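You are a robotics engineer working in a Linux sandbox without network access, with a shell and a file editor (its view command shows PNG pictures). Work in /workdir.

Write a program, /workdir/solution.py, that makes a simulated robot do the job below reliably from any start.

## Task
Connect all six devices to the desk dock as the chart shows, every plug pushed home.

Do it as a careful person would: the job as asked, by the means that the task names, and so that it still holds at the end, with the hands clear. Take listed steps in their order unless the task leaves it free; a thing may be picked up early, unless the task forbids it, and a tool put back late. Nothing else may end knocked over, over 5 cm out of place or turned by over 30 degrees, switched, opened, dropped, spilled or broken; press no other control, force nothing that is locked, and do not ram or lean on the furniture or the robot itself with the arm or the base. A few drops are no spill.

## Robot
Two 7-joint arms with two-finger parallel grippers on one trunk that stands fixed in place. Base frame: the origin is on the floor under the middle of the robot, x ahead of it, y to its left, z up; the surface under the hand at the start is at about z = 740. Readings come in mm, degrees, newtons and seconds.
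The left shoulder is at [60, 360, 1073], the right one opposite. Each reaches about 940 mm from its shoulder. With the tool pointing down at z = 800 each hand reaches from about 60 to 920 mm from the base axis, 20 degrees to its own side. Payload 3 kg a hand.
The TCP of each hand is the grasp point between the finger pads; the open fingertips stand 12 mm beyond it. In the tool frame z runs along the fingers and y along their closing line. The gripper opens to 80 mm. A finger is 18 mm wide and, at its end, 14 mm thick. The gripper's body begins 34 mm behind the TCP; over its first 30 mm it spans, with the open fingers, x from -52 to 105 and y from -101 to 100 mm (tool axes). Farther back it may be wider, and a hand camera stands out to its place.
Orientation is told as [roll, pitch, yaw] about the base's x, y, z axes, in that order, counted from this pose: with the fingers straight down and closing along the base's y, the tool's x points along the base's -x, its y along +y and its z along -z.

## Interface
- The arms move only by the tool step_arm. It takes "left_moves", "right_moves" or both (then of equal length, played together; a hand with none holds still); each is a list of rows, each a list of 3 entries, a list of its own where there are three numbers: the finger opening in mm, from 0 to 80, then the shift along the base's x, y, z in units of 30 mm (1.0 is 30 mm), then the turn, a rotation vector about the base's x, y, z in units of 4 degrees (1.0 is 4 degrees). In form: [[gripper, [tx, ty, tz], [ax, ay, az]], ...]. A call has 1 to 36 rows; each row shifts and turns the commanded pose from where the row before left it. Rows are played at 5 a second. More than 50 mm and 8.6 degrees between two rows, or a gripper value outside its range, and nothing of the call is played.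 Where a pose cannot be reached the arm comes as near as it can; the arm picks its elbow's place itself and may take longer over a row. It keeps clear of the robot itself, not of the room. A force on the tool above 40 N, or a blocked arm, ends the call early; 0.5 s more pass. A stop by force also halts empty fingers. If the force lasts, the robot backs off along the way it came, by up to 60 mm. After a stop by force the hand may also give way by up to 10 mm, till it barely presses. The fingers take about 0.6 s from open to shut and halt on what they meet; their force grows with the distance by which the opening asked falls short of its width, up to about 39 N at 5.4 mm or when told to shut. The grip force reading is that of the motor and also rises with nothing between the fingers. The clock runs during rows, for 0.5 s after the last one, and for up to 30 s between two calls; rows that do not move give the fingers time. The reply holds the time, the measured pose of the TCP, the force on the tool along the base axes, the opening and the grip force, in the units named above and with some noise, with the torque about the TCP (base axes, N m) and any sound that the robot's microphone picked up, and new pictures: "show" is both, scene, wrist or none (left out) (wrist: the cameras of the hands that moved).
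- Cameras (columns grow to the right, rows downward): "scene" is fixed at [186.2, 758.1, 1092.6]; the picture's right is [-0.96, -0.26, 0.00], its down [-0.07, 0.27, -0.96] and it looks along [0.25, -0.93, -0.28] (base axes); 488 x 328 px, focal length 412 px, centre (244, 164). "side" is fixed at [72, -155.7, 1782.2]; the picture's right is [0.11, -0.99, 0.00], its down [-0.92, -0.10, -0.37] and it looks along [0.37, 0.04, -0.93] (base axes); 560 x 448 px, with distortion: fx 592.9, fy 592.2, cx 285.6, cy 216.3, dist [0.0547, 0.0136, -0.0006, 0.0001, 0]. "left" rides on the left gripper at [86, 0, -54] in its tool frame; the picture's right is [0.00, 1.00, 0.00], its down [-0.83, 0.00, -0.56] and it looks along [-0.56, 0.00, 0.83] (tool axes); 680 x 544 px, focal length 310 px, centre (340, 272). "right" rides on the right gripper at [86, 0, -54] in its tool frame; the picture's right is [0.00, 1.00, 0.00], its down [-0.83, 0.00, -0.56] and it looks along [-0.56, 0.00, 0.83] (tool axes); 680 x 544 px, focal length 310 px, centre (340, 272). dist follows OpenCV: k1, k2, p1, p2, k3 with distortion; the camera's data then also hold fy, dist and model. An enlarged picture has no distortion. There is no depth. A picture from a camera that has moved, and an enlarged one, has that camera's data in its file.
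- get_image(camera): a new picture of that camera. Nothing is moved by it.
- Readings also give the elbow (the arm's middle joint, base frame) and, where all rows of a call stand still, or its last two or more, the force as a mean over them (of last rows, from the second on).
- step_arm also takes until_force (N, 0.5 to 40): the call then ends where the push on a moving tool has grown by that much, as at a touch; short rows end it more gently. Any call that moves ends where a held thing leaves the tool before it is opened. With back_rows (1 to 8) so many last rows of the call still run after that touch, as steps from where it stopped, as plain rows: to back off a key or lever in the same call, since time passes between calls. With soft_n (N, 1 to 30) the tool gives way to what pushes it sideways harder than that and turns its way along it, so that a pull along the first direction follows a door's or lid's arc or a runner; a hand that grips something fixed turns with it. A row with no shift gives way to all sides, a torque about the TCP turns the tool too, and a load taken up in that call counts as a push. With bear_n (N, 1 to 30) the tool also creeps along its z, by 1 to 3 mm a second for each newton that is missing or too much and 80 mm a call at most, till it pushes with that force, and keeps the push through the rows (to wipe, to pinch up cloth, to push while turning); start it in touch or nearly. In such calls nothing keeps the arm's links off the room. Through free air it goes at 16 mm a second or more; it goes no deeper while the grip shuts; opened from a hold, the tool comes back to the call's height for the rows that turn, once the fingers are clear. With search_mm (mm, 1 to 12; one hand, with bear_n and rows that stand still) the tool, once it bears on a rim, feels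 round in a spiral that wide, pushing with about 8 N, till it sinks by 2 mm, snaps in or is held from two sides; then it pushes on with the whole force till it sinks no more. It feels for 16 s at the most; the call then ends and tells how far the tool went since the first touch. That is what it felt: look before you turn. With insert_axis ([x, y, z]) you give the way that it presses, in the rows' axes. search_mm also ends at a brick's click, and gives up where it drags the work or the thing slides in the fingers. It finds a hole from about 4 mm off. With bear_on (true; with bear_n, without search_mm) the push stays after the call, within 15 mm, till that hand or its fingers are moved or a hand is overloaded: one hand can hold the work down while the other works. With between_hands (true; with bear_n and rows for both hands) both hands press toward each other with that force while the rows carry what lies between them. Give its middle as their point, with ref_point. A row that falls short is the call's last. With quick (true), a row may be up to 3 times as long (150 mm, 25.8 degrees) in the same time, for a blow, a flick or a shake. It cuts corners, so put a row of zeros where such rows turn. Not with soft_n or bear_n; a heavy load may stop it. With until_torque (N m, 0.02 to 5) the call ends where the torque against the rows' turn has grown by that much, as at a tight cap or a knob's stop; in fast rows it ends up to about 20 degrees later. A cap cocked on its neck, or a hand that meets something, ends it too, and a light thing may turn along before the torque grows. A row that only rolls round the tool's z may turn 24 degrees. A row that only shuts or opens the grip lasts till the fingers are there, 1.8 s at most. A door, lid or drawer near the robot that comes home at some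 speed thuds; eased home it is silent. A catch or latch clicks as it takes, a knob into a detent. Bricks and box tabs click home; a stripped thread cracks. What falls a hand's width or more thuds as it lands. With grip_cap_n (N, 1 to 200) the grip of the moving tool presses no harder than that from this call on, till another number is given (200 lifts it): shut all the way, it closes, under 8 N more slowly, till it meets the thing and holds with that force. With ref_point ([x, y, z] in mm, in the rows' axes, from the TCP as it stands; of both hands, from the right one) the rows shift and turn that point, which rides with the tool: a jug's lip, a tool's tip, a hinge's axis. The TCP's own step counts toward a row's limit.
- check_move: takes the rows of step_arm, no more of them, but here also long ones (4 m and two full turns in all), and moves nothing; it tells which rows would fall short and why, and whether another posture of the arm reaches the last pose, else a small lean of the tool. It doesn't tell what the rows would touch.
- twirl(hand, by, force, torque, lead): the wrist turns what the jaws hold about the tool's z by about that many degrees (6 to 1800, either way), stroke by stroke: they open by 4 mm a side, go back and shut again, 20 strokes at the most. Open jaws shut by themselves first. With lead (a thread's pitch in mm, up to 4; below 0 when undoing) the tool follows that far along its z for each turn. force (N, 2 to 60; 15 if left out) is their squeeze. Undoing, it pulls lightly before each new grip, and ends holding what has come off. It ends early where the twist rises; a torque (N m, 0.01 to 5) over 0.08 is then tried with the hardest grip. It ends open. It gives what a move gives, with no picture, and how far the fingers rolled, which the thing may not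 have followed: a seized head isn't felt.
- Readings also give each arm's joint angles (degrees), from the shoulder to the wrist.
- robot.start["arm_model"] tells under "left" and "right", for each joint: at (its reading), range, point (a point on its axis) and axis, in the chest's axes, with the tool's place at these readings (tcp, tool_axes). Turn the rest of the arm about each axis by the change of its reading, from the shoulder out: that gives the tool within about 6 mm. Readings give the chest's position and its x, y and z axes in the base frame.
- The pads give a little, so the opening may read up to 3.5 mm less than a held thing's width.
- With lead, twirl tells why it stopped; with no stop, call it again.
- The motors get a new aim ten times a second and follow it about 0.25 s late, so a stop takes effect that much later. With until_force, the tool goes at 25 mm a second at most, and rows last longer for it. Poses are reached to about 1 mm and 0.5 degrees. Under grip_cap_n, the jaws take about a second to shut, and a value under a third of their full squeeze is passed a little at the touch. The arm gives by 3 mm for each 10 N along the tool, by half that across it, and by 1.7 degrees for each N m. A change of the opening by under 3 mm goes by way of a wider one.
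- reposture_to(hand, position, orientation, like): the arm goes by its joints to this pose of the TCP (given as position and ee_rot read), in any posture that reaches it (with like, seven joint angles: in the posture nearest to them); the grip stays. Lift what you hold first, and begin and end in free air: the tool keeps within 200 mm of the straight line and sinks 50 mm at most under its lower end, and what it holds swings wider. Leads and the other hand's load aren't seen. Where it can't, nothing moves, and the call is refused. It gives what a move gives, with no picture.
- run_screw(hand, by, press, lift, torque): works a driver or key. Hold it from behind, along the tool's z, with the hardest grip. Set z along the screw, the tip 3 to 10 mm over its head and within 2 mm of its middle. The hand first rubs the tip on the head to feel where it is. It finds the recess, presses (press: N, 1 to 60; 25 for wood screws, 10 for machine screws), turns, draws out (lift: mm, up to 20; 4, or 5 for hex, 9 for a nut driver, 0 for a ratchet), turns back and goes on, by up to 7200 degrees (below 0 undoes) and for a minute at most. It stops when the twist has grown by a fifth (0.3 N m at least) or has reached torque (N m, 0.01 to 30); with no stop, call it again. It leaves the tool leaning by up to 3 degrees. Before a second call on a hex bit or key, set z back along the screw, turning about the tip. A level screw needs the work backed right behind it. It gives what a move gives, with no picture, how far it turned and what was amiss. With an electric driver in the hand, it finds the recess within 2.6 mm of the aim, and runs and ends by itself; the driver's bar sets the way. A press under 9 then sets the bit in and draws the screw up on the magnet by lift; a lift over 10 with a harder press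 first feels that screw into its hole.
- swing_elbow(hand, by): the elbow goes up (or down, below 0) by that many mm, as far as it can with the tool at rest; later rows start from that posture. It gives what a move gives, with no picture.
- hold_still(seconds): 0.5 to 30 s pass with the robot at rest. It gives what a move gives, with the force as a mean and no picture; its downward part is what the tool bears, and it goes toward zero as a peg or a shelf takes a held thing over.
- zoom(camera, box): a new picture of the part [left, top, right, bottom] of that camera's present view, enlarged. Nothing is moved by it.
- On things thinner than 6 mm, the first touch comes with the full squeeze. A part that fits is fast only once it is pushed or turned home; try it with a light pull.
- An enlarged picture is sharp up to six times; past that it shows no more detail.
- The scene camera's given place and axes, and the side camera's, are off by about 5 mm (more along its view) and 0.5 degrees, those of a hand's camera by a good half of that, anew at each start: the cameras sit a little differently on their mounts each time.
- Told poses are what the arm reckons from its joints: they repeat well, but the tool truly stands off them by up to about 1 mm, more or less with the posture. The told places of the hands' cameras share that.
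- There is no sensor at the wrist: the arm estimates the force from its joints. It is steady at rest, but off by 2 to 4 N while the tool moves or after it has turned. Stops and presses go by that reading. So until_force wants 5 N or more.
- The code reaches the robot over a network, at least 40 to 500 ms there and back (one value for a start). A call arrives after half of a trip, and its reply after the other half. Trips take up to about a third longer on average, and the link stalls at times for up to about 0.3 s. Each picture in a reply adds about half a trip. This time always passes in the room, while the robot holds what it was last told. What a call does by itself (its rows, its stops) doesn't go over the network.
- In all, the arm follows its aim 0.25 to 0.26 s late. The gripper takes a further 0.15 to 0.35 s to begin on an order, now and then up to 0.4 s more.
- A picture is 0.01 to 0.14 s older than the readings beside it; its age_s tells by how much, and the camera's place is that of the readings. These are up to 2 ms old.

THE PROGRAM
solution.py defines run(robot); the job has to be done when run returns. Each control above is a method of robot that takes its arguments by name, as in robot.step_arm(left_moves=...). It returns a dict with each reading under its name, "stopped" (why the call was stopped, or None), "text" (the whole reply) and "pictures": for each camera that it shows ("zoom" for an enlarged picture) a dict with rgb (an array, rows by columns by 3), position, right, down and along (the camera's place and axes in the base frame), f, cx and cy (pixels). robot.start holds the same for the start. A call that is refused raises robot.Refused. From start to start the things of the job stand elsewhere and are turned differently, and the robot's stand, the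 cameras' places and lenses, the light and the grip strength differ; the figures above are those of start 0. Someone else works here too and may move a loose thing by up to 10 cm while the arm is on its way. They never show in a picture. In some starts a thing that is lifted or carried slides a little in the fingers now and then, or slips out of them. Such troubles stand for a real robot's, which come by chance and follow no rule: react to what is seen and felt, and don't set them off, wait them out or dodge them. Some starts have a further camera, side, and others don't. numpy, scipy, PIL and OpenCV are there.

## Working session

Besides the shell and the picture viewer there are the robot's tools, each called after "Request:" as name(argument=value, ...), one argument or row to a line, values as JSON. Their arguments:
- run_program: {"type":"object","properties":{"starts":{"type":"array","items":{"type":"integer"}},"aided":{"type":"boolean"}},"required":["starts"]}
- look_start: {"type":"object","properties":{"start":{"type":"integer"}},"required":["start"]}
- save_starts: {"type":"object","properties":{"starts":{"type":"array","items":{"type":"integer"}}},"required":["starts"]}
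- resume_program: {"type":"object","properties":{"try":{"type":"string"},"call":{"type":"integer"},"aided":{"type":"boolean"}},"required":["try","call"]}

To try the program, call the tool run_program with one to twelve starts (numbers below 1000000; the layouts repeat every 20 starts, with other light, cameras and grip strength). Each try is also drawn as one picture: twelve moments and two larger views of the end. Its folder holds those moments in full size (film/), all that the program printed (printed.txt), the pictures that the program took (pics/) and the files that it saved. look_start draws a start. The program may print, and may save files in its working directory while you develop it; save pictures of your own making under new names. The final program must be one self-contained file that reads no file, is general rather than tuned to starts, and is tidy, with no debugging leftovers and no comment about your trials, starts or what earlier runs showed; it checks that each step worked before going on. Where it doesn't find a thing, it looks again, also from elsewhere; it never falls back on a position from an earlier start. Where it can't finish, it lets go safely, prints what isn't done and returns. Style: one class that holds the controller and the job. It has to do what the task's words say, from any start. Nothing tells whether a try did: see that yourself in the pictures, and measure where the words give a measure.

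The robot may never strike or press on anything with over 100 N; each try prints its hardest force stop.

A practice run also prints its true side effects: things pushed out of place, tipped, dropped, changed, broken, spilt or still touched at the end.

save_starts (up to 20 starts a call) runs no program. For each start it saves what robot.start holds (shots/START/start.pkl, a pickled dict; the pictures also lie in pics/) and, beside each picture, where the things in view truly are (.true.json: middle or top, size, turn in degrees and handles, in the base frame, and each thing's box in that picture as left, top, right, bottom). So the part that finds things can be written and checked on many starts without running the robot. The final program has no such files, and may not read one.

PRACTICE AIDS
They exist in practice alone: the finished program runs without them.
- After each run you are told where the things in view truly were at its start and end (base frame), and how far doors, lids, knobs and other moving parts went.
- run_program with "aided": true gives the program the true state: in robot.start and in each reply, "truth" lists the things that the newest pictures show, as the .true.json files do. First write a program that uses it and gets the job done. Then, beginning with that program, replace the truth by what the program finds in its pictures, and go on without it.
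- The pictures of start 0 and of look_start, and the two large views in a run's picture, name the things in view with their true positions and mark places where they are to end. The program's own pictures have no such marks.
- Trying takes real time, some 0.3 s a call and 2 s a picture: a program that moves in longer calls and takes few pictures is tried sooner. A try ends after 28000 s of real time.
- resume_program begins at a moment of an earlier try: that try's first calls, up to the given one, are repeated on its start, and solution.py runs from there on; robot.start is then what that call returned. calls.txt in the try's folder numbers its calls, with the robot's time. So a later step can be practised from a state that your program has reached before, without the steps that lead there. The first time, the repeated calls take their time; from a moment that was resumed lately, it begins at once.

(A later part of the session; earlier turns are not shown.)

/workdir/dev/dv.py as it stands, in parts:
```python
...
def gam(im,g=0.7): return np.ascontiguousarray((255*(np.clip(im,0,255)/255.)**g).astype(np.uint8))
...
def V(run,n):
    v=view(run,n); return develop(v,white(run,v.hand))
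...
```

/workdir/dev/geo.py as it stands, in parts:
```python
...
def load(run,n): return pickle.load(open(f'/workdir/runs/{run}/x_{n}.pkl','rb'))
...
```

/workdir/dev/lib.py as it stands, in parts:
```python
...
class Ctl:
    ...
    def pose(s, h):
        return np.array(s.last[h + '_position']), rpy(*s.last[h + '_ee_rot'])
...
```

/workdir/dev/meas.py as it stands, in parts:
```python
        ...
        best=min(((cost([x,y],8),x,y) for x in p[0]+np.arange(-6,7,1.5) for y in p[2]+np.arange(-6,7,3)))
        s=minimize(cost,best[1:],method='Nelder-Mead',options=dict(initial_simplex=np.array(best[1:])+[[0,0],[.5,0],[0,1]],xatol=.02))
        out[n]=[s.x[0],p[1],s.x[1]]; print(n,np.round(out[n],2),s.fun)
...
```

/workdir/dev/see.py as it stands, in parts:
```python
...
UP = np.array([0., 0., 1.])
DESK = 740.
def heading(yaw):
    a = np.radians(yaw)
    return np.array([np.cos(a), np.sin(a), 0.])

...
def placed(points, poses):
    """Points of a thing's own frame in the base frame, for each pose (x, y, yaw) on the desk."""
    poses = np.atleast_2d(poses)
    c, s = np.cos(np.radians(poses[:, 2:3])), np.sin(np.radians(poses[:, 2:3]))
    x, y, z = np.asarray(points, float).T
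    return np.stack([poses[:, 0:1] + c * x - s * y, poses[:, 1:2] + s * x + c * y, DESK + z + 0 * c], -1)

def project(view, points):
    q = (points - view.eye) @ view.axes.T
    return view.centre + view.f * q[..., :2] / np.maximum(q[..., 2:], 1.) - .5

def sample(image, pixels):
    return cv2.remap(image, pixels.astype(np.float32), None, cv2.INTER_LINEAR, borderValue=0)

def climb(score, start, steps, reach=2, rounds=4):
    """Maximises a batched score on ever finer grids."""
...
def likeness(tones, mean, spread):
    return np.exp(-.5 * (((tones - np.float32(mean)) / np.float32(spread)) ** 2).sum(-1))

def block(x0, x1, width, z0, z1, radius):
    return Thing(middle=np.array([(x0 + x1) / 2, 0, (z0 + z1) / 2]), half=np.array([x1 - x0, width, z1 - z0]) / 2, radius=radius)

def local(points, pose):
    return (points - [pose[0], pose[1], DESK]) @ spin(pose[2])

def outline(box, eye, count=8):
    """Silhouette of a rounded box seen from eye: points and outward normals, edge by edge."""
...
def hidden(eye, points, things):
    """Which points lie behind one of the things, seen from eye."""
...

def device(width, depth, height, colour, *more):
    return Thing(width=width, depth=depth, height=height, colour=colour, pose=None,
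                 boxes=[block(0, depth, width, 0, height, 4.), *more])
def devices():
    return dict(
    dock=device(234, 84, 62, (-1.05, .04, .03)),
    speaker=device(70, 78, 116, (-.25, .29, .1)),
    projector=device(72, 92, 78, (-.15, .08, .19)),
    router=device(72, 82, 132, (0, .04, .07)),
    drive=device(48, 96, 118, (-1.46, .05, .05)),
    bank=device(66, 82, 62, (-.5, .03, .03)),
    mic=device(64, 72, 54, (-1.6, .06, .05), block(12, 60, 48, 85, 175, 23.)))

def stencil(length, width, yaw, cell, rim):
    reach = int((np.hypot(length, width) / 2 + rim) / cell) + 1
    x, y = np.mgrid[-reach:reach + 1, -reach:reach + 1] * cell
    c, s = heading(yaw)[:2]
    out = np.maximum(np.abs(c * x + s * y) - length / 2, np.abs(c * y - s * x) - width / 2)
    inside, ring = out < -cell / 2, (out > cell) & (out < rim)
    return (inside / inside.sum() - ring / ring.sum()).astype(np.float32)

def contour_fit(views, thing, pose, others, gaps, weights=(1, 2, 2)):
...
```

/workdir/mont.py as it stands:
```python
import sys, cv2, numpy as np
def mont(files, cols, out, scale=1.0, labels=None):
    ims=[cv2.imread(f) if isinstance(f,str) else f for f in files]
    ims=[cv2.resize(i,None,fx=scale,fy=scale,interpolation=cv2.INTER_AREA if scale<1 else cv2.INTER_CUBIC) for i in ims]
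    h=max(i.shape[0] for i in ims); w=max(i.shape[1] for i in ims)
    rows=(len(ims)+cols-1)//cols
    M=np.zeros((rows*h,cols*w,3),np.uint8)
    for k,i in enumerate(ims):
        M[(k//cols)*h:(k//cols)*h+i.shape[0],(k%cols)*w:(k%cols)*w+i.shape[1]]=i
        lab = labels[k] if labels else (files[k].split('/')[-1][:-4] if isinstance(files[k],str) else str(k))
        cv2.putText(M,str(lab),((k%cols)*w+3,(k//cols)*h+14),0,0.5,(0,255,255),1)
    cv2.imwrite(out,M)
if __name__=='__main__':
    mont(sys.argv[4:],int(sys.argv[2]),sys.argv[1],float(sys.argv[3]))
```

View /workdir/v/a.png

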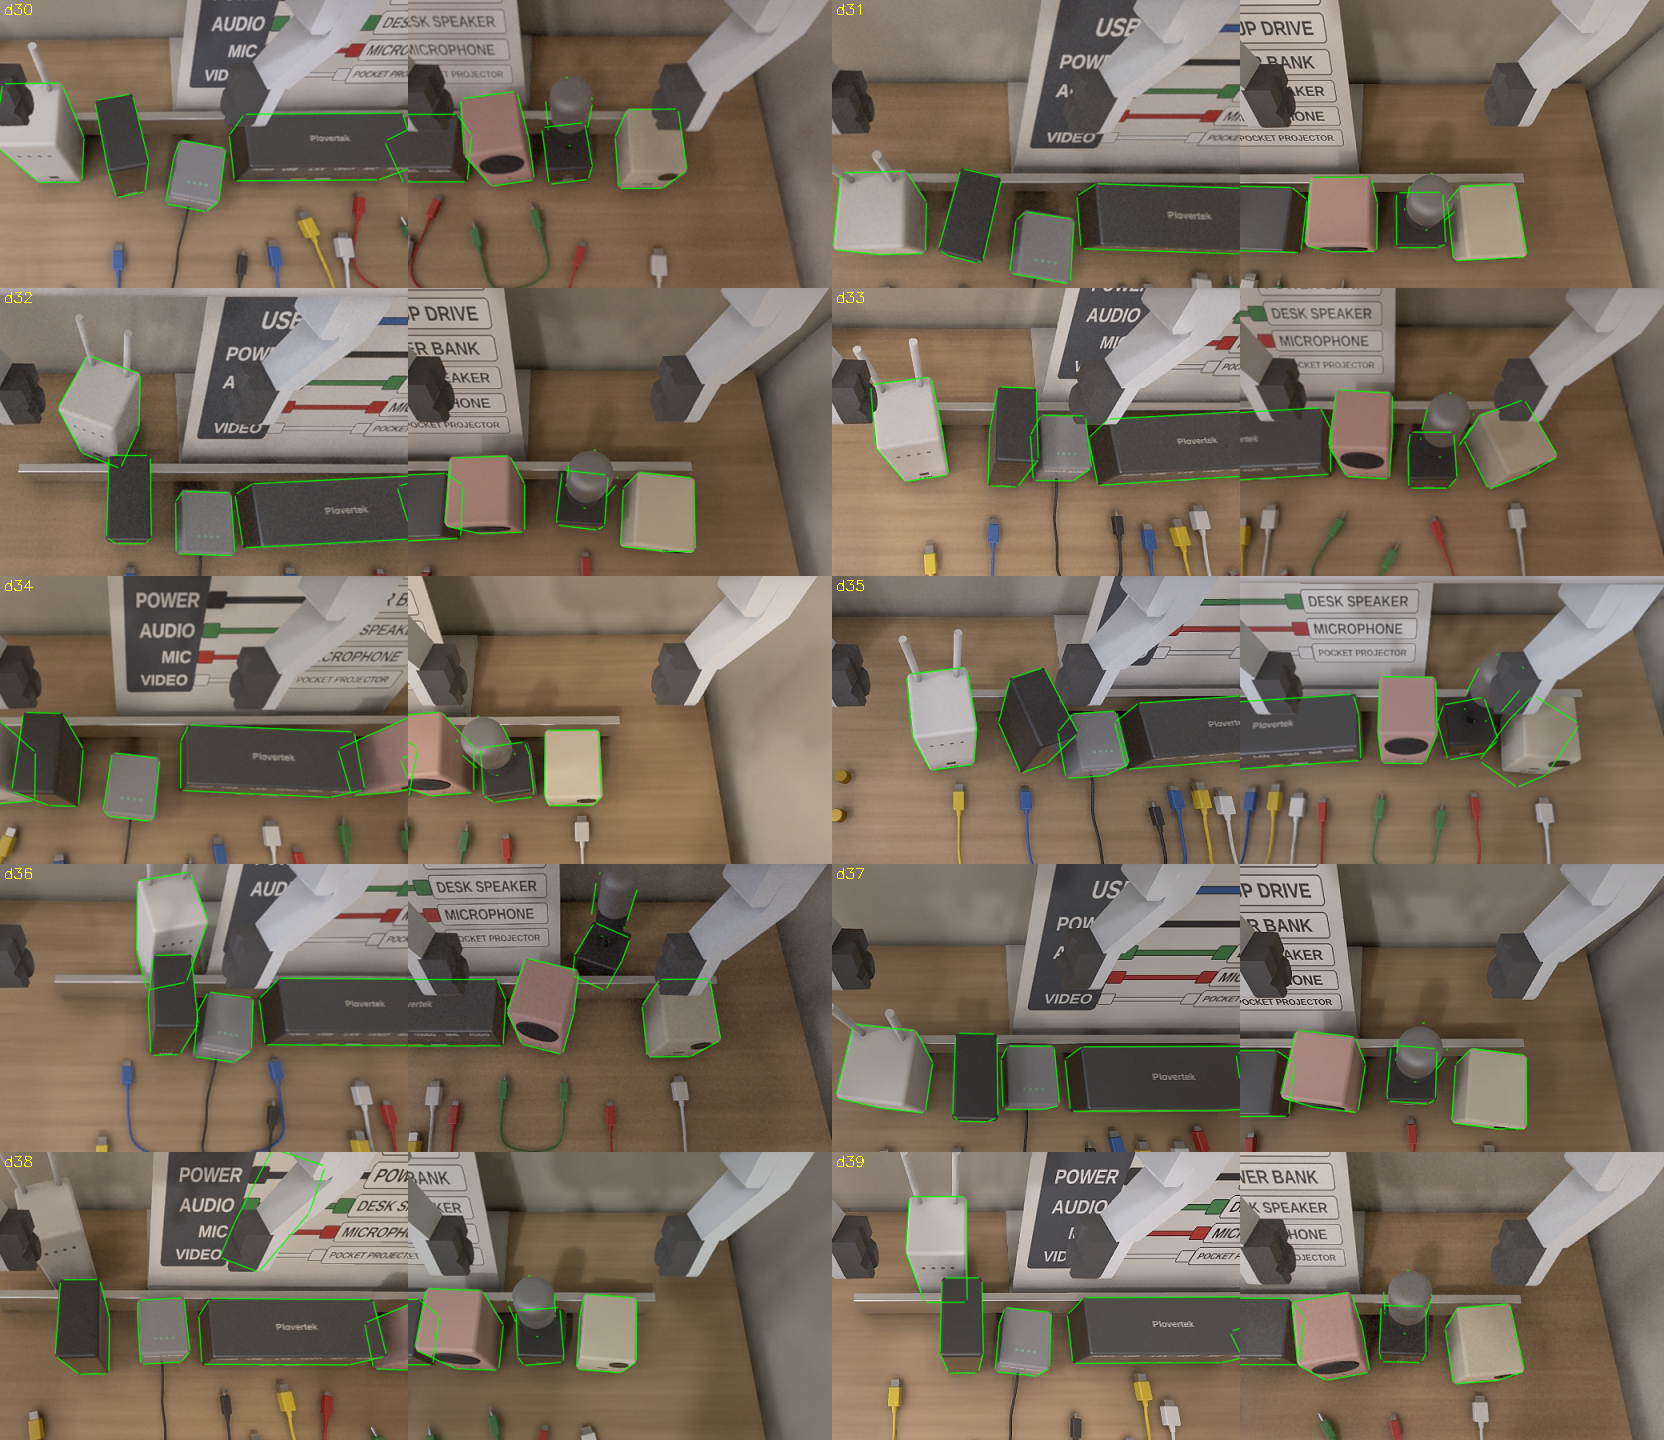

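```bash
cd /workdir/dev; cat > t4.py <<'E'
from dv import *
from scipy.optimize import minimize
for s in range(20,40):
    P=pickle.load(open(f'/workdir/runs/s{s}/dev.pkl','rb')); d=P['dock']
    # rail: bright line in top-rectified view
    xs=np.arange(d[0]+70,d[0]+135,.5); prof=0
    ends=[]
    for n,ys in(('topl',np.arange(d[1]-50,d[1]+560,1.)),('topr',np.arange(d[1]-560,d[1]+50,1.))):
        v=V(f's{s}',n); X,Y=np.meshgrid(xs,ys,indexing='ij'); im=sample(v.tone,project(v,np.stack([X,Y,0*X+790],-1)))
        g=-im[...,1]-im[...,2]+im[...,0]*.5
        pr=np.median(g[:,(abs(ys-d[1])<420)],1); k=np.convolve(pr,[-1]*8+[1]*16+[-1]*8,'same'); k[:16]=k[-16:]=-9; i=np.argmax(k)
        c=-im[...,1]-im[...,2]; line=c[i-4:i+4].mean(0)-c[min(i+16,len(xs)-6):min(i+24,len(xs))].mean(0)
        e=np.convolve(line,[1]*15+[-1]*15,'same')*(1 if n=='topr' else -1); e[abs(ys-d[1])<350]=-9; e[:16]=e[-16:]=-9
        ends+= [xs[i],ys[np.argmax(e)]-d[1]]
    rail=(ends[0]+ends[2])/2-4
    D=devices()
    print(s,np.round(d),np.round(ends),' '.join(f"{k[:3]} {rail-p[0]-D[k].depth:.0f} {p[1]-d[1]:.0f} {p[2]:.0f}|" for k,p in P.items()))
# sizes
for k in devices():
    R=[]
    for s in (20,23,24,27,28,31,37):
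        P=pickle.load(open(f'/workdir/runs/s{s}/dev.pkl','rb')); D=devices()
        for n in D: D[n].pose=P[n]
        vs=[V(f's{s}',n) for n in('topl','ovl','topr','ovr','zal','zar','zbr','zbl','dock')]; t=D[k]; oth=[e for e in D.values() if e is not t]
        def q(x):
            t.boxes=[block(0,x[1],x[0],0,x[2],4.)]; return contour_fit(vs,t,t.pose,oth,(1.,))[1]
        x=np.array([t.width,t.depth,t.height],float)
        for i in range(3):
            c=[q(x+np.eye(3)[i]*a) for a in(-3,-2,-1,0,1,2,3)]; x[i]+=np.argmax(c)-3
        R.append(x)
    print(k,np.median(R,0),np.std(R,0))
E
python t4.py
```

```text
20 [ 555. -110.   -0.] [ 649.  448.  648. -445.] doc 6 0 -0| spe 11 -183 -5| pro 8 -391 1| rou -110 292 15| dri 20 289 2| ban 67 199 -14| mic 40 -291 -4|
21 [557. -59.   0.] [ 649.  351.  650. -447.] doc 5 0 0| spe 33 -183 -1| pro 25 -394 3| rou 14 377 -6| dri 18 292 1| ban 70 179 -6| mic 15 -300 14|
22 [658.  37.  -0.] [ 750.  409.  751. -446.] doc 4 0 -0| spe 11 -184 -3| pro 7 -390 2| rou 9 380 -0| dri 10 296 3| ban 14 217 -29| mic 25 -289 1|
23 [ 596. -114.    0.] [ 696.  453.  692. -447.] doc 10 0 0| spe 16 -196 -1| pro 12 -392 0| rou 21 367 10| dri 4 272 5| ban 11 188 4| mic 21 -284 -16|
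24 [556. -60.   0.] [ 650.  471.  649. -448.] doc 6 0 0| spe 26 -195 4| pro 8 -393 1| rou 22 389 -5| dri 18 294 -4| ban 48 206 -13| mic 20 -297 6|
25 [605. -59.   0.] [ 696.  350.  698. -449.] doc 4 0 0| spe 16 -178 -3| pro -124 -353 -24| rou 16 367 1| dri 21 275 3| ban 9 186 1| mic 35 -295 5|
26 [551.  -7.   3.] [ 644.  445.  649. -450.] doc 8 0 3| spe 18 -195 13| pro 14 -383 3| rou -137 341 19| dri 13 277 0| ban 36 196 2| mic 32 -291 6|
27 [544.  -4.  -5.] [ 647.  472.  641. -362.] doc 12 0 -5| spe 3 -193 -0| pro 7 -395 -0| rou 19 390 -13| dri 9 259 8| ban 10 180 4| mic 23 -291 -17|
28 [557. -11.   0.] [ 649.  386.  651. -446.] doc 5 0 0| spe 36 -174 1| pro 24 -383 4| rou 14 396 -9| dri 20 282 3| ban 25 204 -2| mic 15 -292 4|
29 [538. -57.   2.] [ 644.  448.  642. -449.] doc 17 0 2| spe 7 -191 5| pro 12 -394 -4| rou -105 266 6| dri 14 278 -5| ban 59 181 -2| mic 13 -285 -2|
30 [656. -58.   0.] [ 749.  373.  750. -401.] doc 5 0 0| spe 13 -189 9| pro 8 -392 0| rou 8 398 0| dri 16 283 12| ban 52 197 -12| mic 17 -279 8|
31 [549. -66.  -2.] [ 650.  472.  648. -438.] doc 12 0 -2| spe 21 -195 0| pro 19 -380 3| rou 20 386 1| dri 12 295 -14| ban 52 193 -9| mic 21 -292 0|
32 [543. -58.   3.] [ 643.  446.  643. -450.] doc 12 0 3| spe 4 -177 2| pro 13 -390 -6| rou -119 336 -23| dri 0 285 0| ban 30 185 -2| mic 2 -292 -7|
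33 [ 643. -103.    4.] [ 743.  538.  744. -369.] doc 12 0 4| spe 16 -175 -4| pro 9 -400 21| rou 11 389 9| dri 10 267 -2| ban 14 186 -1| mic 40 -273 0|
34 [597.  33.  -3.] [ 694.  493.  694. -441.] doc 9 0 -3| spe 15 -183 4| pro 20 -369 -0| rou 24 378 5| dri 15 298 -2| ban 49 196 -7| mic 30 -280 8|
35 [ 646. -152.    4.] [ 742.  366.  744. -454.] doc 10 0 4| spe 12 -185 -1| pro 16 -335 -38| rou 16 394 8| dri 4 263 20| ban 33 182 4| mic 6 -288 12|
36 [ 657. -110.    0.] [ 749.  449.  750. -352.] doc 4 0 0| spe 16 -179 -15| pro 15 -383 0| rou -99 272 13| dri 10 278 2| ban 31 201 -8| mic -98 -258 -28|
37 [549. -53.   0.] [ 646.  350.  644. -454.] doc 8 0 0| spe 4 -185 -7| pro 14 -393 -7| rou 9 372 -6| dri 11 265 -1| ban 7 186 0| mic -1 -294 -4|
38 [600.  -2.  -0.] [ 698.  437.  697. -458.] doc 10 0 -0| spe 23 -186 -2| pro 11 -378 -4| rou -166 40 -24| dri 13 286 1| ban 10 180 4| mic 20 -290 5|
39 [607. -59.   0.] [ 700.  448.  699. -446.] doc 4 0 0| spe 28 -192 11| pro 21 -389 5| rou -98 318 0| dri 7 288 0| ban 23 206 -6| mic 11 -275 -1|
dock [236.  84.  62.] [0.7  0.64 0.64]
speaker [ 70.  78. 115.] [0.83 0.99 0.45]
projector [73. 92. 77.] [0.49 1.25 0.73]
router [ 72.  84. 131.] [0.73 1.4  0.88]
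drive [ 48.  93. 117.] [0.7  1.05 0.88]
bank [67. 83. 61.] [0.49 0.53 1.03]
mic [67. 71. 54.] [0.49 1.64 0.45]
```

```bash
cd /workdir/dev; cat > t5.py <<'E'
from dv import *
from scipy.optimize import minimize
for s,rail in((20,644.5),(34,690),(26,642)):
    P=pickle.load(open(f'/workdir/runs/s{s}/dev.pkl','rb')); d=P['dock']
    vs=[V(f's{s}',n) for n in('topl','topr','ovl','ovr')]
    U,W=np.meshgrid(np.arange(300,-300,-1.),np.arange(380,-20,-1.))
    def pl(x): a=np.radians(x[1]); return np.stack([rail+x[0]+W*np.sin(a),d[1]+U,740+W*np.cos(a)],-1)
    def sc(x):
        ims=[(sample(v.tone,project(v,pl(x)))[...,0],sample(v.clear,project(v,pl(x)))>.99) for v in vs]; t=0
        for (a,m),(b,n) in itertools.combinations(ims,2):
            k=m&n&(abs(U)<170)&(W>90)&(W<260)
            if k.sum()>2000: t+=np.corrcoef(a[k],b[k])[0,1]
        return -t
    b=min(((sc([a,b]),a,b) for a in range(0,50,6) for b in range(15,45,4)))
    x=minimize(sc,b[1:],method='Nelder-Mead').x; print(s,x,sc(x))
    if s==20:
        ims=[gam(sample(v.rgb,project(v,pl(x))))[:,:,::-1] for v in vs[:2]]
        X,Y=np.meshgrid(np.arange(200,-440,-1.),np.arange(800,-750,-1.),indexing='ij')
        t=[gam(sample(v.rgb,project(v,np.stack([X+rail,Y+d[1],0*X+740],-1))))[:,:,::-1] for v in vs]
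        top=np.where((Y>0)[...,None],np.where((X>-170)[...,None],t[0],t[2]),np.where((X>-170)[...,None],t[1],t[3])).copy()
        for k in range(0,1550,100): cv2.putText(top,str(800-k),(k,12),0,.4,(0,255,255)); cv2.line(top,(k,0),(k,640),(0,255,255),1) if k in(300,600,1000,1300) else 0
        for k in range(0,640,100): cv2.putText(top,str(200-k),(0,k+10),0,.4,(0,255,255)); cv2.line(top,(0,k),(30,k),(0,255,255),1)
        a=np.zeros((400,1550,3),np.uint8); a[:,:600]=ims[0]; a[:,620:1220]=ims[1]
        cv2.imwrite('/workdir/v/a.png',np.vstack([a,top]))
# mic head
for s in (22,30,36,33):
    P=pickle.load(open(f'/workdir/runs/s{s}/dev.pkl','rb')); D=devices(); t=D['mic']; vs=[V(f's{s}',n) for n in('topr','ovr','zar')]
    R=[]
    for w in (36,38,40,42,44,46,48):
        t.boxes=[block(36-w/2,36+w/2,w,100,190,w/2-.1)]; R.append(round(float(contour_fit(vs,t,P['mic'],[],(1.,))[1]),2))
    print(R)
E
python t5.py
```

```text
20 [ 0.   35.01] -2.5032332291487087
34 [17.62 29.37] -0.9737486350516324
26 [-0.   36.31] -2.310264376344226
[0.48, 0.5, 0.51, 0.61, 0.6, 0.51, 0.5]
[0.4, 0.42, 0.47, 0.53, 0.53, 0.46, 0.42]
[0.5, 0.54, 0.57, 0.63, 0.61, 0.54, 0.46]
[0.39, 0.4, 0.44, 0.54, 0.55, 0.48, 0.52]
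```

View /workdir/v/a.png

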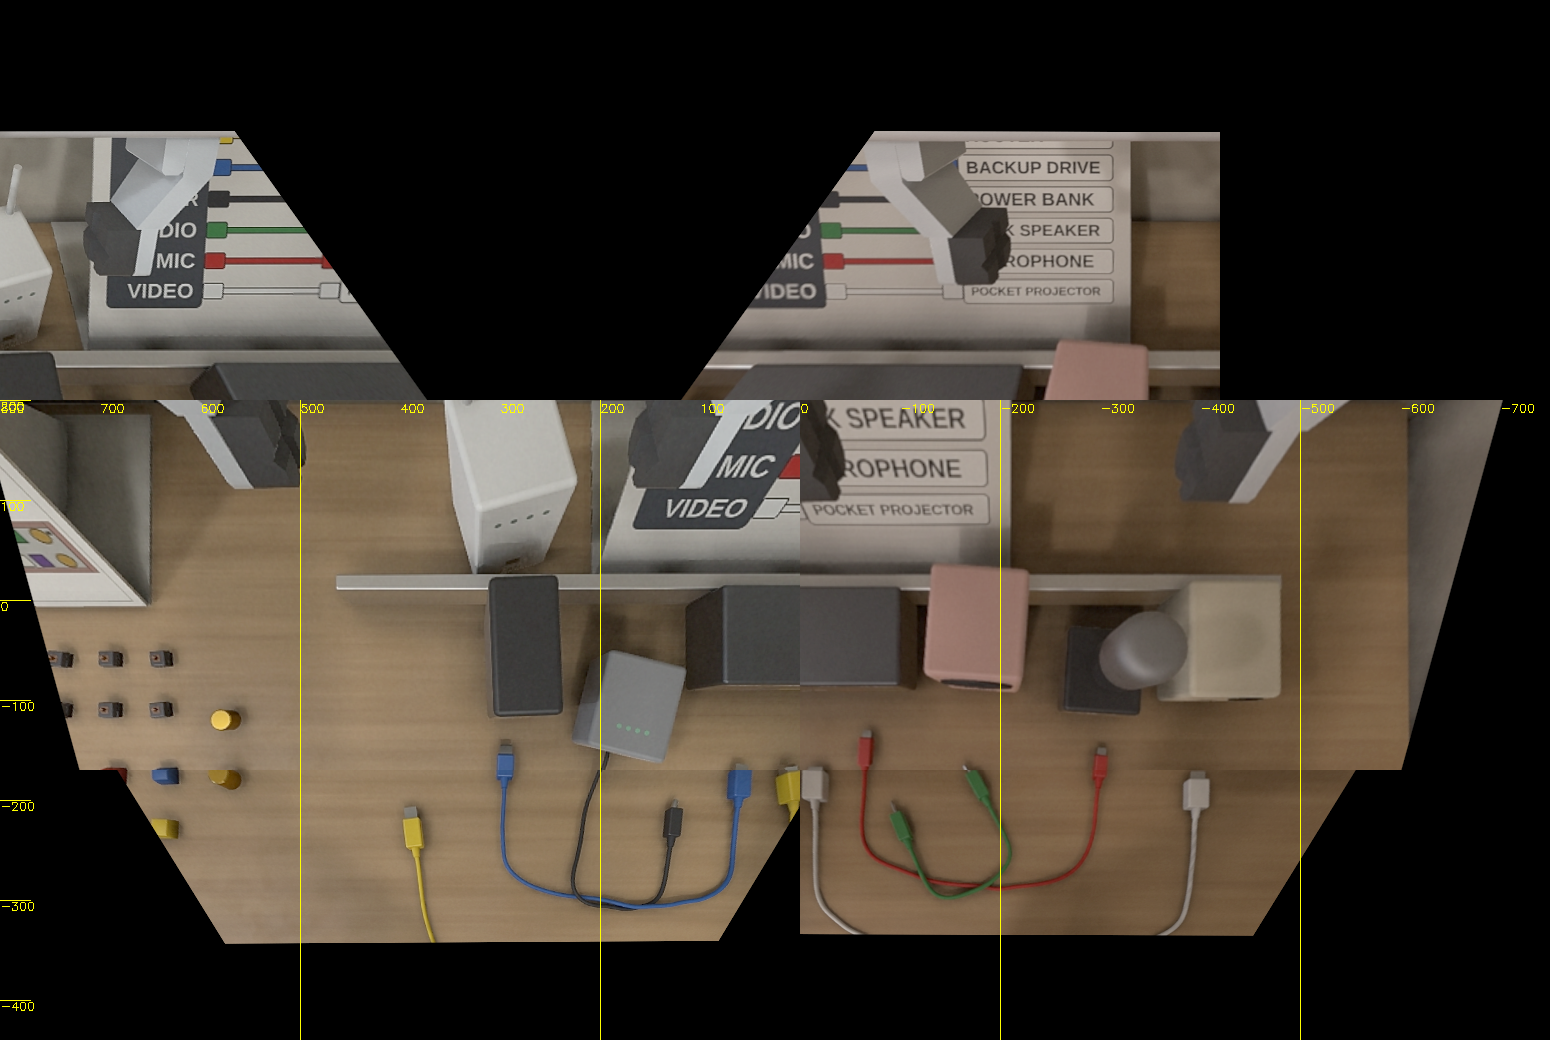

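```bash
cd /workdir/dev; cat > t6.py <<'E'
from dv import *
C={}
for s in range(20,40):
    for n in('ovl','ovr','topl','topr'):
        v=V(f's{s}',n)
        for t in v.truth:
            if t['name'].endswith('plug'):
                p=np.array(t['centre'])+[0,0,4]; u=project(v,p[None,None])
                if sample(v.clear,u)[0,0]>.99: C.setdefault(t['name'],[]).append(sample(v.tone,u)[0,0])
print(t)
for k,c in C.items(): print(k,len(c),np.median(c,0),np.percentile(c,3,0),np.percentile(c,97,0))
# mic head height
for s in (22,30,36,33,24):
    P=pickle.load(open(f'/workdir/runs/s{s}/dev.pkl','rb')); R=[]
    zs=np.arange(135,185,2.)
    for z in zs:
        c=placed([[36,0,z]],P['mic'])[0,0]; q=0
        for n in('topr','ovr'):
            v=V(f's{s}',n); w=c-v.eye; w/=np.linalg.norm(w); a=np.cross(w,UP); a/=np.linalg.norm(a); b=np.cross(a,w)
            N=np.array([a*np.cos(t)+b*np.sin(t) for t in np.linspace(.5,2.6,20)])[None]
            q+=np.sqrt(np.linalg.norm((sample(v.tone,project(v,c+20.5*N))-sample(v.tone,project(v,c+22.5*N)))*[1,2,2],axis=-1)).mean()
        R.append(q)
    print(s,zs[np.argmax(R)]+21.5,max(R))
E
python t6.py
```

```text
{'name': 'white plug', 'centre': [527.0, -76.0, 745.0], 'size': [20.0, 11.0, 46.0], 'yaw': -92.0, 'tilt': 90, 'foot_top_z': [740.0, 751.0]}
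yellow plug 114 [-0.51  0.2   1.42] [-0.87  0.17  0.85] [-0.19  0.23  1.69]
blue plug 110 [-0.83 -0.47 -0.56] [-1.08 -0.59 -0.6 ] [-0.46 -0.21 -0.4 ]
black plug 59 [-1.45  0.05  0.03] [-1.72 -0.   -0.02] [-0.71  0.09  0.07]
green plug 93 [-1.07 -0.59  0.63] [-1.31 -0.69  0.44] [-0.76 -0.46  0.71]
red plug 108 [-1.15  1.28  0.14] [-1.42  0.87  0.03] [-0.74  1.44  0.22]
white plug 75 [-0.01  0.03  0.05] [-0.22  0.02  0.03] [0.21 0.05 0.06]
22 176.5 0.9879381893565564
30 178.5 0.8339601891138325
36 176.5 0.7472108726051909
33 172.5 0.7634908612181599
24 170.5 0.7671324148412102
```

```bash
cd /workdir/dev; python - <<'E'
s=open('see.py').read()
s=s[:s.index('def device(width')]+'''def device(width, depth, height, colour, *more):
    return Thing(width=width, depth=depth, height=height, colour=colour, pose=None,
                 boxes=[block(0, depth, width, 0, height, 4.), *more])
def devices():
    return dict(
    dock=device(236, 84, 62, (-1.05, .04, .03)),
    speaker=device(70, 78, 116, (-.25, .29, .1)),
    projector=device(72, 92, 78, (-.15, .08, .19)),
    drive=device(48, 94, 118, (-1.46, .05, .05)),
    bank=device(66, 84, 62, (-.5, .03, .03)),
    router=device(72, 84, 132, (0, .04, .07)),
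    mic=device(66, 72, 54, (-1.6, .06, .05), block(14.5, 57.5, 43, 80, 176, 21.4)))

'''+s[s.index('def stencil'):]
s+='''

BODY = 28.
def lead(width, height, tip, colour, spread):
    return Thing(width=width, height=height, tip=tip, colour=colour, spread=spread)
LEADS = dict(
    yellow=lead(16, 14, 13, (-.5, .2, 1.4), (.6, .13, .4)),
    blue=lead(16, 11, 9, (-.8, -.45, -.53), (.6, .3, .3)),
    black=lead(12, 11, 9, (-1.45, .05, .03), (.4, .11, .13)),
    green=lead(12, 11, 14, (-1.05, -.58, .6), (.6, .3, .3)),
    red=lead(12, 11, 7, (-1.15, 1.25, .14), (.6, .4, .25)),
    white=lead(20, 11, 9, (-.05, .04, .06), (.35, .07, .09)))

def plug(colour, pose):
    kind = LEADS[colour]
    return Thing(colour=colour, kind=kind, pose=pose, boxes=[block(-BODY, 0, kind.width, 0, kind.height, 1.8)])

def desk_chart(views, kind, plane, things):
    votes, count = 0, 0
    for view in views:
        pixels = project(view, plane)
        weight = (sample(view.clear, pixels) > .99) & ~hidden(view.eye, plane, things)
        weight = weight * (view.f * (view.eye[2] - DESK) / ((plane - view.eye) ** 2).sum(-1)) ** 3
        votes = votes + weight * likeness(sample(view.tone, pixels), kind.colour, kind.spread)
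        count = count + weight
    return (votes / np.maximum(count, 1e-3)).astype(np.float32)

def plug_stencil(kind, yaw, cell):
    reach = int(42 / cell)
    x, y = np.mgrid[-reach:reach + 1, -reach:reach + 1] * cell
    c, s = heading(yaw)[:2]
    u, v = c * x + s * y, np.abs(c * y - s * x)
    parts = ((np.abs(u) < BODY / 2 - 1) & (v < kind.width / 2 - .5),
             (np.abs(u) < BODY / 2) & (v > kind.width / 2 + 4) & (v < kind.width / 2 + 9),
             (u < -BODY / 2 - 4) & (u > -BODY / 2 - 24) & (v < 2.5),
             (u < -BODY / 2 - 4) & (u > -BODY / 2 - 20) & (v > 6) & (v < 11),
             (u > BODY / 2 + 12) & (u < BODY / 2 + 24) & (v < 6))
    return sum(w * p / p.sum() for w, p in zip((1, -1, .35, -.35, -.35), parts)).astype(np.float32)

def find_plugs(views, colour, things, area, most):
    kind, cell = LEADS[colour], 1.5
    x, y = np.mgrid[area[0]:area[1]:cell, area[2]:area[3]:cell]
    plane = np.stack([x, y, 0 * x + DESK + kind.height * .7], -1)
    chart = desk_chart(views, kind, plane, things)
    yaws = np.arange(-180, 180, 10.)
    fits = np.array([cv2.filter2D(chart, -1, plug_stencil(kind, a, cell), borderType=cv2.BORDER_CONSTANT) for a in yaws])
    best, turn = fits.max(0), fits.argmax(0)
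    found = []
    for _ in range(most):
        i, j = np.unravel_index(np.argmax(best), best.shape)
        yaw = yaws[turn[i, j]]
        one = plug(colour, np.r_[plane[i, j, :2] + heading(yaw)[:2] * BODY / 2, yaw])
        one.match = best[i, j]
        best[np.hypot(x - x[i, j], y - y[i, j]) < 26] = -1
        found.append(one)
    return found

def plug_fit(views, one, things, gaps):
    kind = one.kind
    for gap in gaps:
        seen = []
        for view in views:
            p, n = outline(one.boxes[0], local(view.eye, one.pose))
            p, n = p.reshape(-1, 3), n.reshape(-1, 3)
            world = placed(p, one.pose)
            ok = ((sample(view.clear, project(view, world)) > .99) & ~hidden(view.eye, world, things))[0]
            if ok.sum() > 10:
                px = gap * view.f / np.linalg.norm(view.eye - world.mean((0, 1)))
                soft = cv2.GaussianBlur(likeness(view.tone, kind.colour, np.multiply(kind.spread, (1.5, 1.5, 1.5))), (0, 0), max(.6 * px, .3))
                seen.append((view, soft, (p - gap * n)[ok], (p + gap * n)[ok]))
        def score(poses):
            steps = [sample(soft, project(view, placed(a, poses))) - sample(soft, project(view, placed(b, poses))) for view, soft, a, b in seen]
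            return np.hstack(steps).mean(1)
        one.pose, one.quality = climb(score, one.pose, [gap * .7, gap * .7, gap * 2], 2, 2)
    return one
'''
open('see.py','w').write(s)
E
cat > t7.py <<'E'
from dv import *
E={}
for s in map(int,sys.argv[1:]):
    t=time.time(); run=f's{s}'; vs=[V(run,n) for n in('topl','ovl','topr','ovr')]; D=devices()
    P=pickle.load(open(f'/workdir/runs/s{s}/dev.pkl','rb'))
    for k in D: D[k].pose=P[k]
    d=P['dock']; T={}
    for v in vs:
        for u in v.truth:
            if u['name'].endswith('plug'): T[tuple(u['centre'])]=u
    o=[];A=[]
    for c in LEADS:
        n=1 if c=='black' else 2
        F=find_plugs(vs,c,list(D.values()),(d[0]-330,d[0]+90,d[1]-560,d[1]+520),n+1)
        o.append(c[:3]+' '+' '.join(f'{f.match:.2f}' for f in F))
        for f in F[:n]:
            best=sorted(vs,key=lambda v:np.linalg.norm(v.eye[:2]-f.pose[:2]))[:2]
            plug_fit(best,f,list(D.values()),(3,1.5,1)); A.append(f)
            mid=f.pose[:2]+heading(f.pose[2])[:2]*(f.kind.tip-BODY-9)/2
            u=min([u for u in T.values() if u['name'].startswith(c)],key=lambda u:np.linalg.norm(u['centre'][:2]-mid))
            e=np.r_[(mid-u['centre'][:2]),f.pose[2]-u['yaw']-90]
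            if np.abs(e[:2]).max()<30: E.setdefault((c,tuple(u['size'])),[]).append(np.r_[e,f.quality])
            elif c!='white': o.append('MISS')
    print(s,*o,round(time.time()-t,1),sep='|')
    pickle.dump([(f.colour,f.pose) for f in A],open(f'/workdir/runs/s{s}/plugs.pkl','wb'))
for k,e in E.items(): print(k,len(e),np.mean(e,0),np.std(e,0),np.abs(e).max(0),np.min(e,0)[3])
E
python t7.py $(seq 20 39)
```

```text
20|yel 1.05 0.70 0.45|blu 1.16 1.05 0.51|bla 0.99 0.66|gre 1.11 1.02 0.64|red 1.06 0.95 0.59|whi 1.10 1.05 0.44|11.4
21|yel 0.95 0.75 0.43|blu 1.07 1.01 0.48|bla 0.98 0.53|gre 1.11 1.08 0.63|red 1.07 0.89 0.57|whi 1.21 1.04 0.54|12.8
22|yel 0.97 0.70 0.47|blu 1.15 1.01 0.47|bla 0.76 0.55|gre 1.00 0.96 0.58|red 1.07 0.94 0.58|whi 1.12 1.09 0.56|11.0
23|yel 1.06 0.74 0.52|blu 1.14 0.96 0.47|bla 0.78 0.63|gre 1.07 1.06 0.63|red 1.08 0.91 0.61|whi 1.19 1.10 0.48|10.4
24|yel 0.98 0.78 0.49|blu 1.06 1.05 0.47|bla 0.98 0.52|gre 1.08 1.00 0.64|red 1.02 0.88 0.62|whi 1.14 1.09 0.49|10.2
25|yel 1.03 0.69 0.47|blu 1.08 1.07 0.46|bla 0.91 0.57|gre 1.03 0.98 0.58|red 1.08 0.86 0.64|whi 1.20 0.99 0.48|11.4
26|yel 0.85 0.79 0.50|blu 1.10 1.06 0.48|bla 1.01 0.53|gre 1.03 0.96 0.57|red 1.11 0.85 0.59|whi 1.18 1.09 0.45|11.8
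27|yel 0.86 0.78 0.42|blu 1.18 1.14 0.50|bla 0.99 0.54|gre 1.08 0.99 0.60|red 1.04 0.80 0.59|whi 1.19 0.90 0.63|11.9
28|yel 0.84 0.72 0.53|blu 1.21 1.10 0.49|bla 0.95 0.53|gre 1.08 0.99 0.60|red 1.10 0.83 0.61|whi 1.16 1.04 0.47|13.6
29|yel 1.03 0.85 0.49|blu 1.08 1.01 0.49|bla 0.93 0.53|gre 1.11 1.08 0.61|red 1.12 0.86 0.65|whi 1.12 1.09 0.45|14.1
30|yel 0.96 0.76 0.46|blu 1.13 1.07 0.48|bla 0.93 0.52|gre 1.06 1.06 0.59|red 1.04 0.90 0.59|whi 1.22 1.16 0.58|15.7
31|yel 0.93 0.79 0.50|blu 1.15 1.08 0.47|bla 0.96 0.52|gre 1.13 1.05 0.60|red 1.07 0.86 0.58|whi 1.17 1.07 0.46|15.8
32|yel 0.97 0.81 0.60|blu 1.12 1.06 0.48|bla 0.92 0.52|gre 1.12 1.04 0.63|red 1.10 0.90 0.59|whi 1.15 1.12 0.44|18.2
33|yel 1.01 0.69 0.45|blu 1.13 0.91 0.47|bla 0.78 0.63|gre 1.07 1.04 0.57|red 1.05 0.94 0.59|whi 1.13 1.07 0.48|21.4
34|yel 1.06 0.73 0.55|blu 1.16 1.03 0.44|bla 0.88 0.60|gre 1.01 0.92 0.54|red 1.04 0.87 0.58|whi 1.20 1.08 0.49|17.4
35|yel 1.11 0.89 0.49|blu 1.14 0.97 0.45|bla 0.81 0.65|gre 1.14 1.09 0.64|red 1.14 1.05 0.58|whi 1.14 1.14 0.52|11.8
36|yel 1.06 0.75 0.47|blu 1.09 1.04 0.46|bla 0.75 0.73|gre 1.14 1.11 0.61|red 1.12 0.97 0.61|whi 1.09 1.08 0.58|10.9
37|yel 0.95 0.76 0.46|blu 1.08 1.02 0.48|bla 0.89 0.56|gre 1.07 1.06 0.59|red 1.08 0.80 0.58|whi 1.23 1.02 0.45|9.6
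38|yel 0.85 0.81 0.46|blu 1.11 1.09 0.49|bla 0.91 0.64|gre 1.03 1.00 0.55|red 1.01 0.84 0.57|whi 1.20 0.98 0.47|9.2
39|yel 0.97 0.81 0.41|blu 1.17 1.15 0.53|bla 1.00 0.53|gre 1.03 1.01 0.59|red 1.10 0.85 0.61|whi 1.20 1.11 0.47|9.2
('yellow', (16.0, 14.0, 50.0)) 40 [-1.38 -0.1   0.29  0.29] [1.14 1.03 1.87 0.04] [3.57 3.54 7.   0.41] 0.19410984218120575
('blue', (16.0, 11.0, 46.0)) 40 [-0.87 -0.1  -0.1   0.41] [1.13 0.8  1.57 0.05] [3.47 1.56 4.5  0.53] 0.2854676842689514
('black', (12.0, 11.0, 46.0)) 20 [-2.1   0.03 -4.6   0.27] [1.3  0.89 5.14 0.05] [ 4.78  1.82 12.    0.34] 0.16397158801555634
('green', (12.0, 11.0, 51.0)) 40 [-1.13  0.14  0.51  0.34] [1.1  0.94 0.96 0.04] [3.33 2.76 4.   0.39] 0.2542899549007416
('red', (12.0, 11.0, 44.0)) 40 [-1.03 -0.16  0.26  0.31] [1.13 0.89 1.04 0.04] [3.75 2.85 3.5  0.38] 0.2227972000837326
('white', (20.0, 11.0, 46.0)) 20 [-0.8   0.47  0.    0.43] [1.09 1.28 1.2  0.09] [2.78 2.6  2.5  0.65] 0.3410104811191559
```

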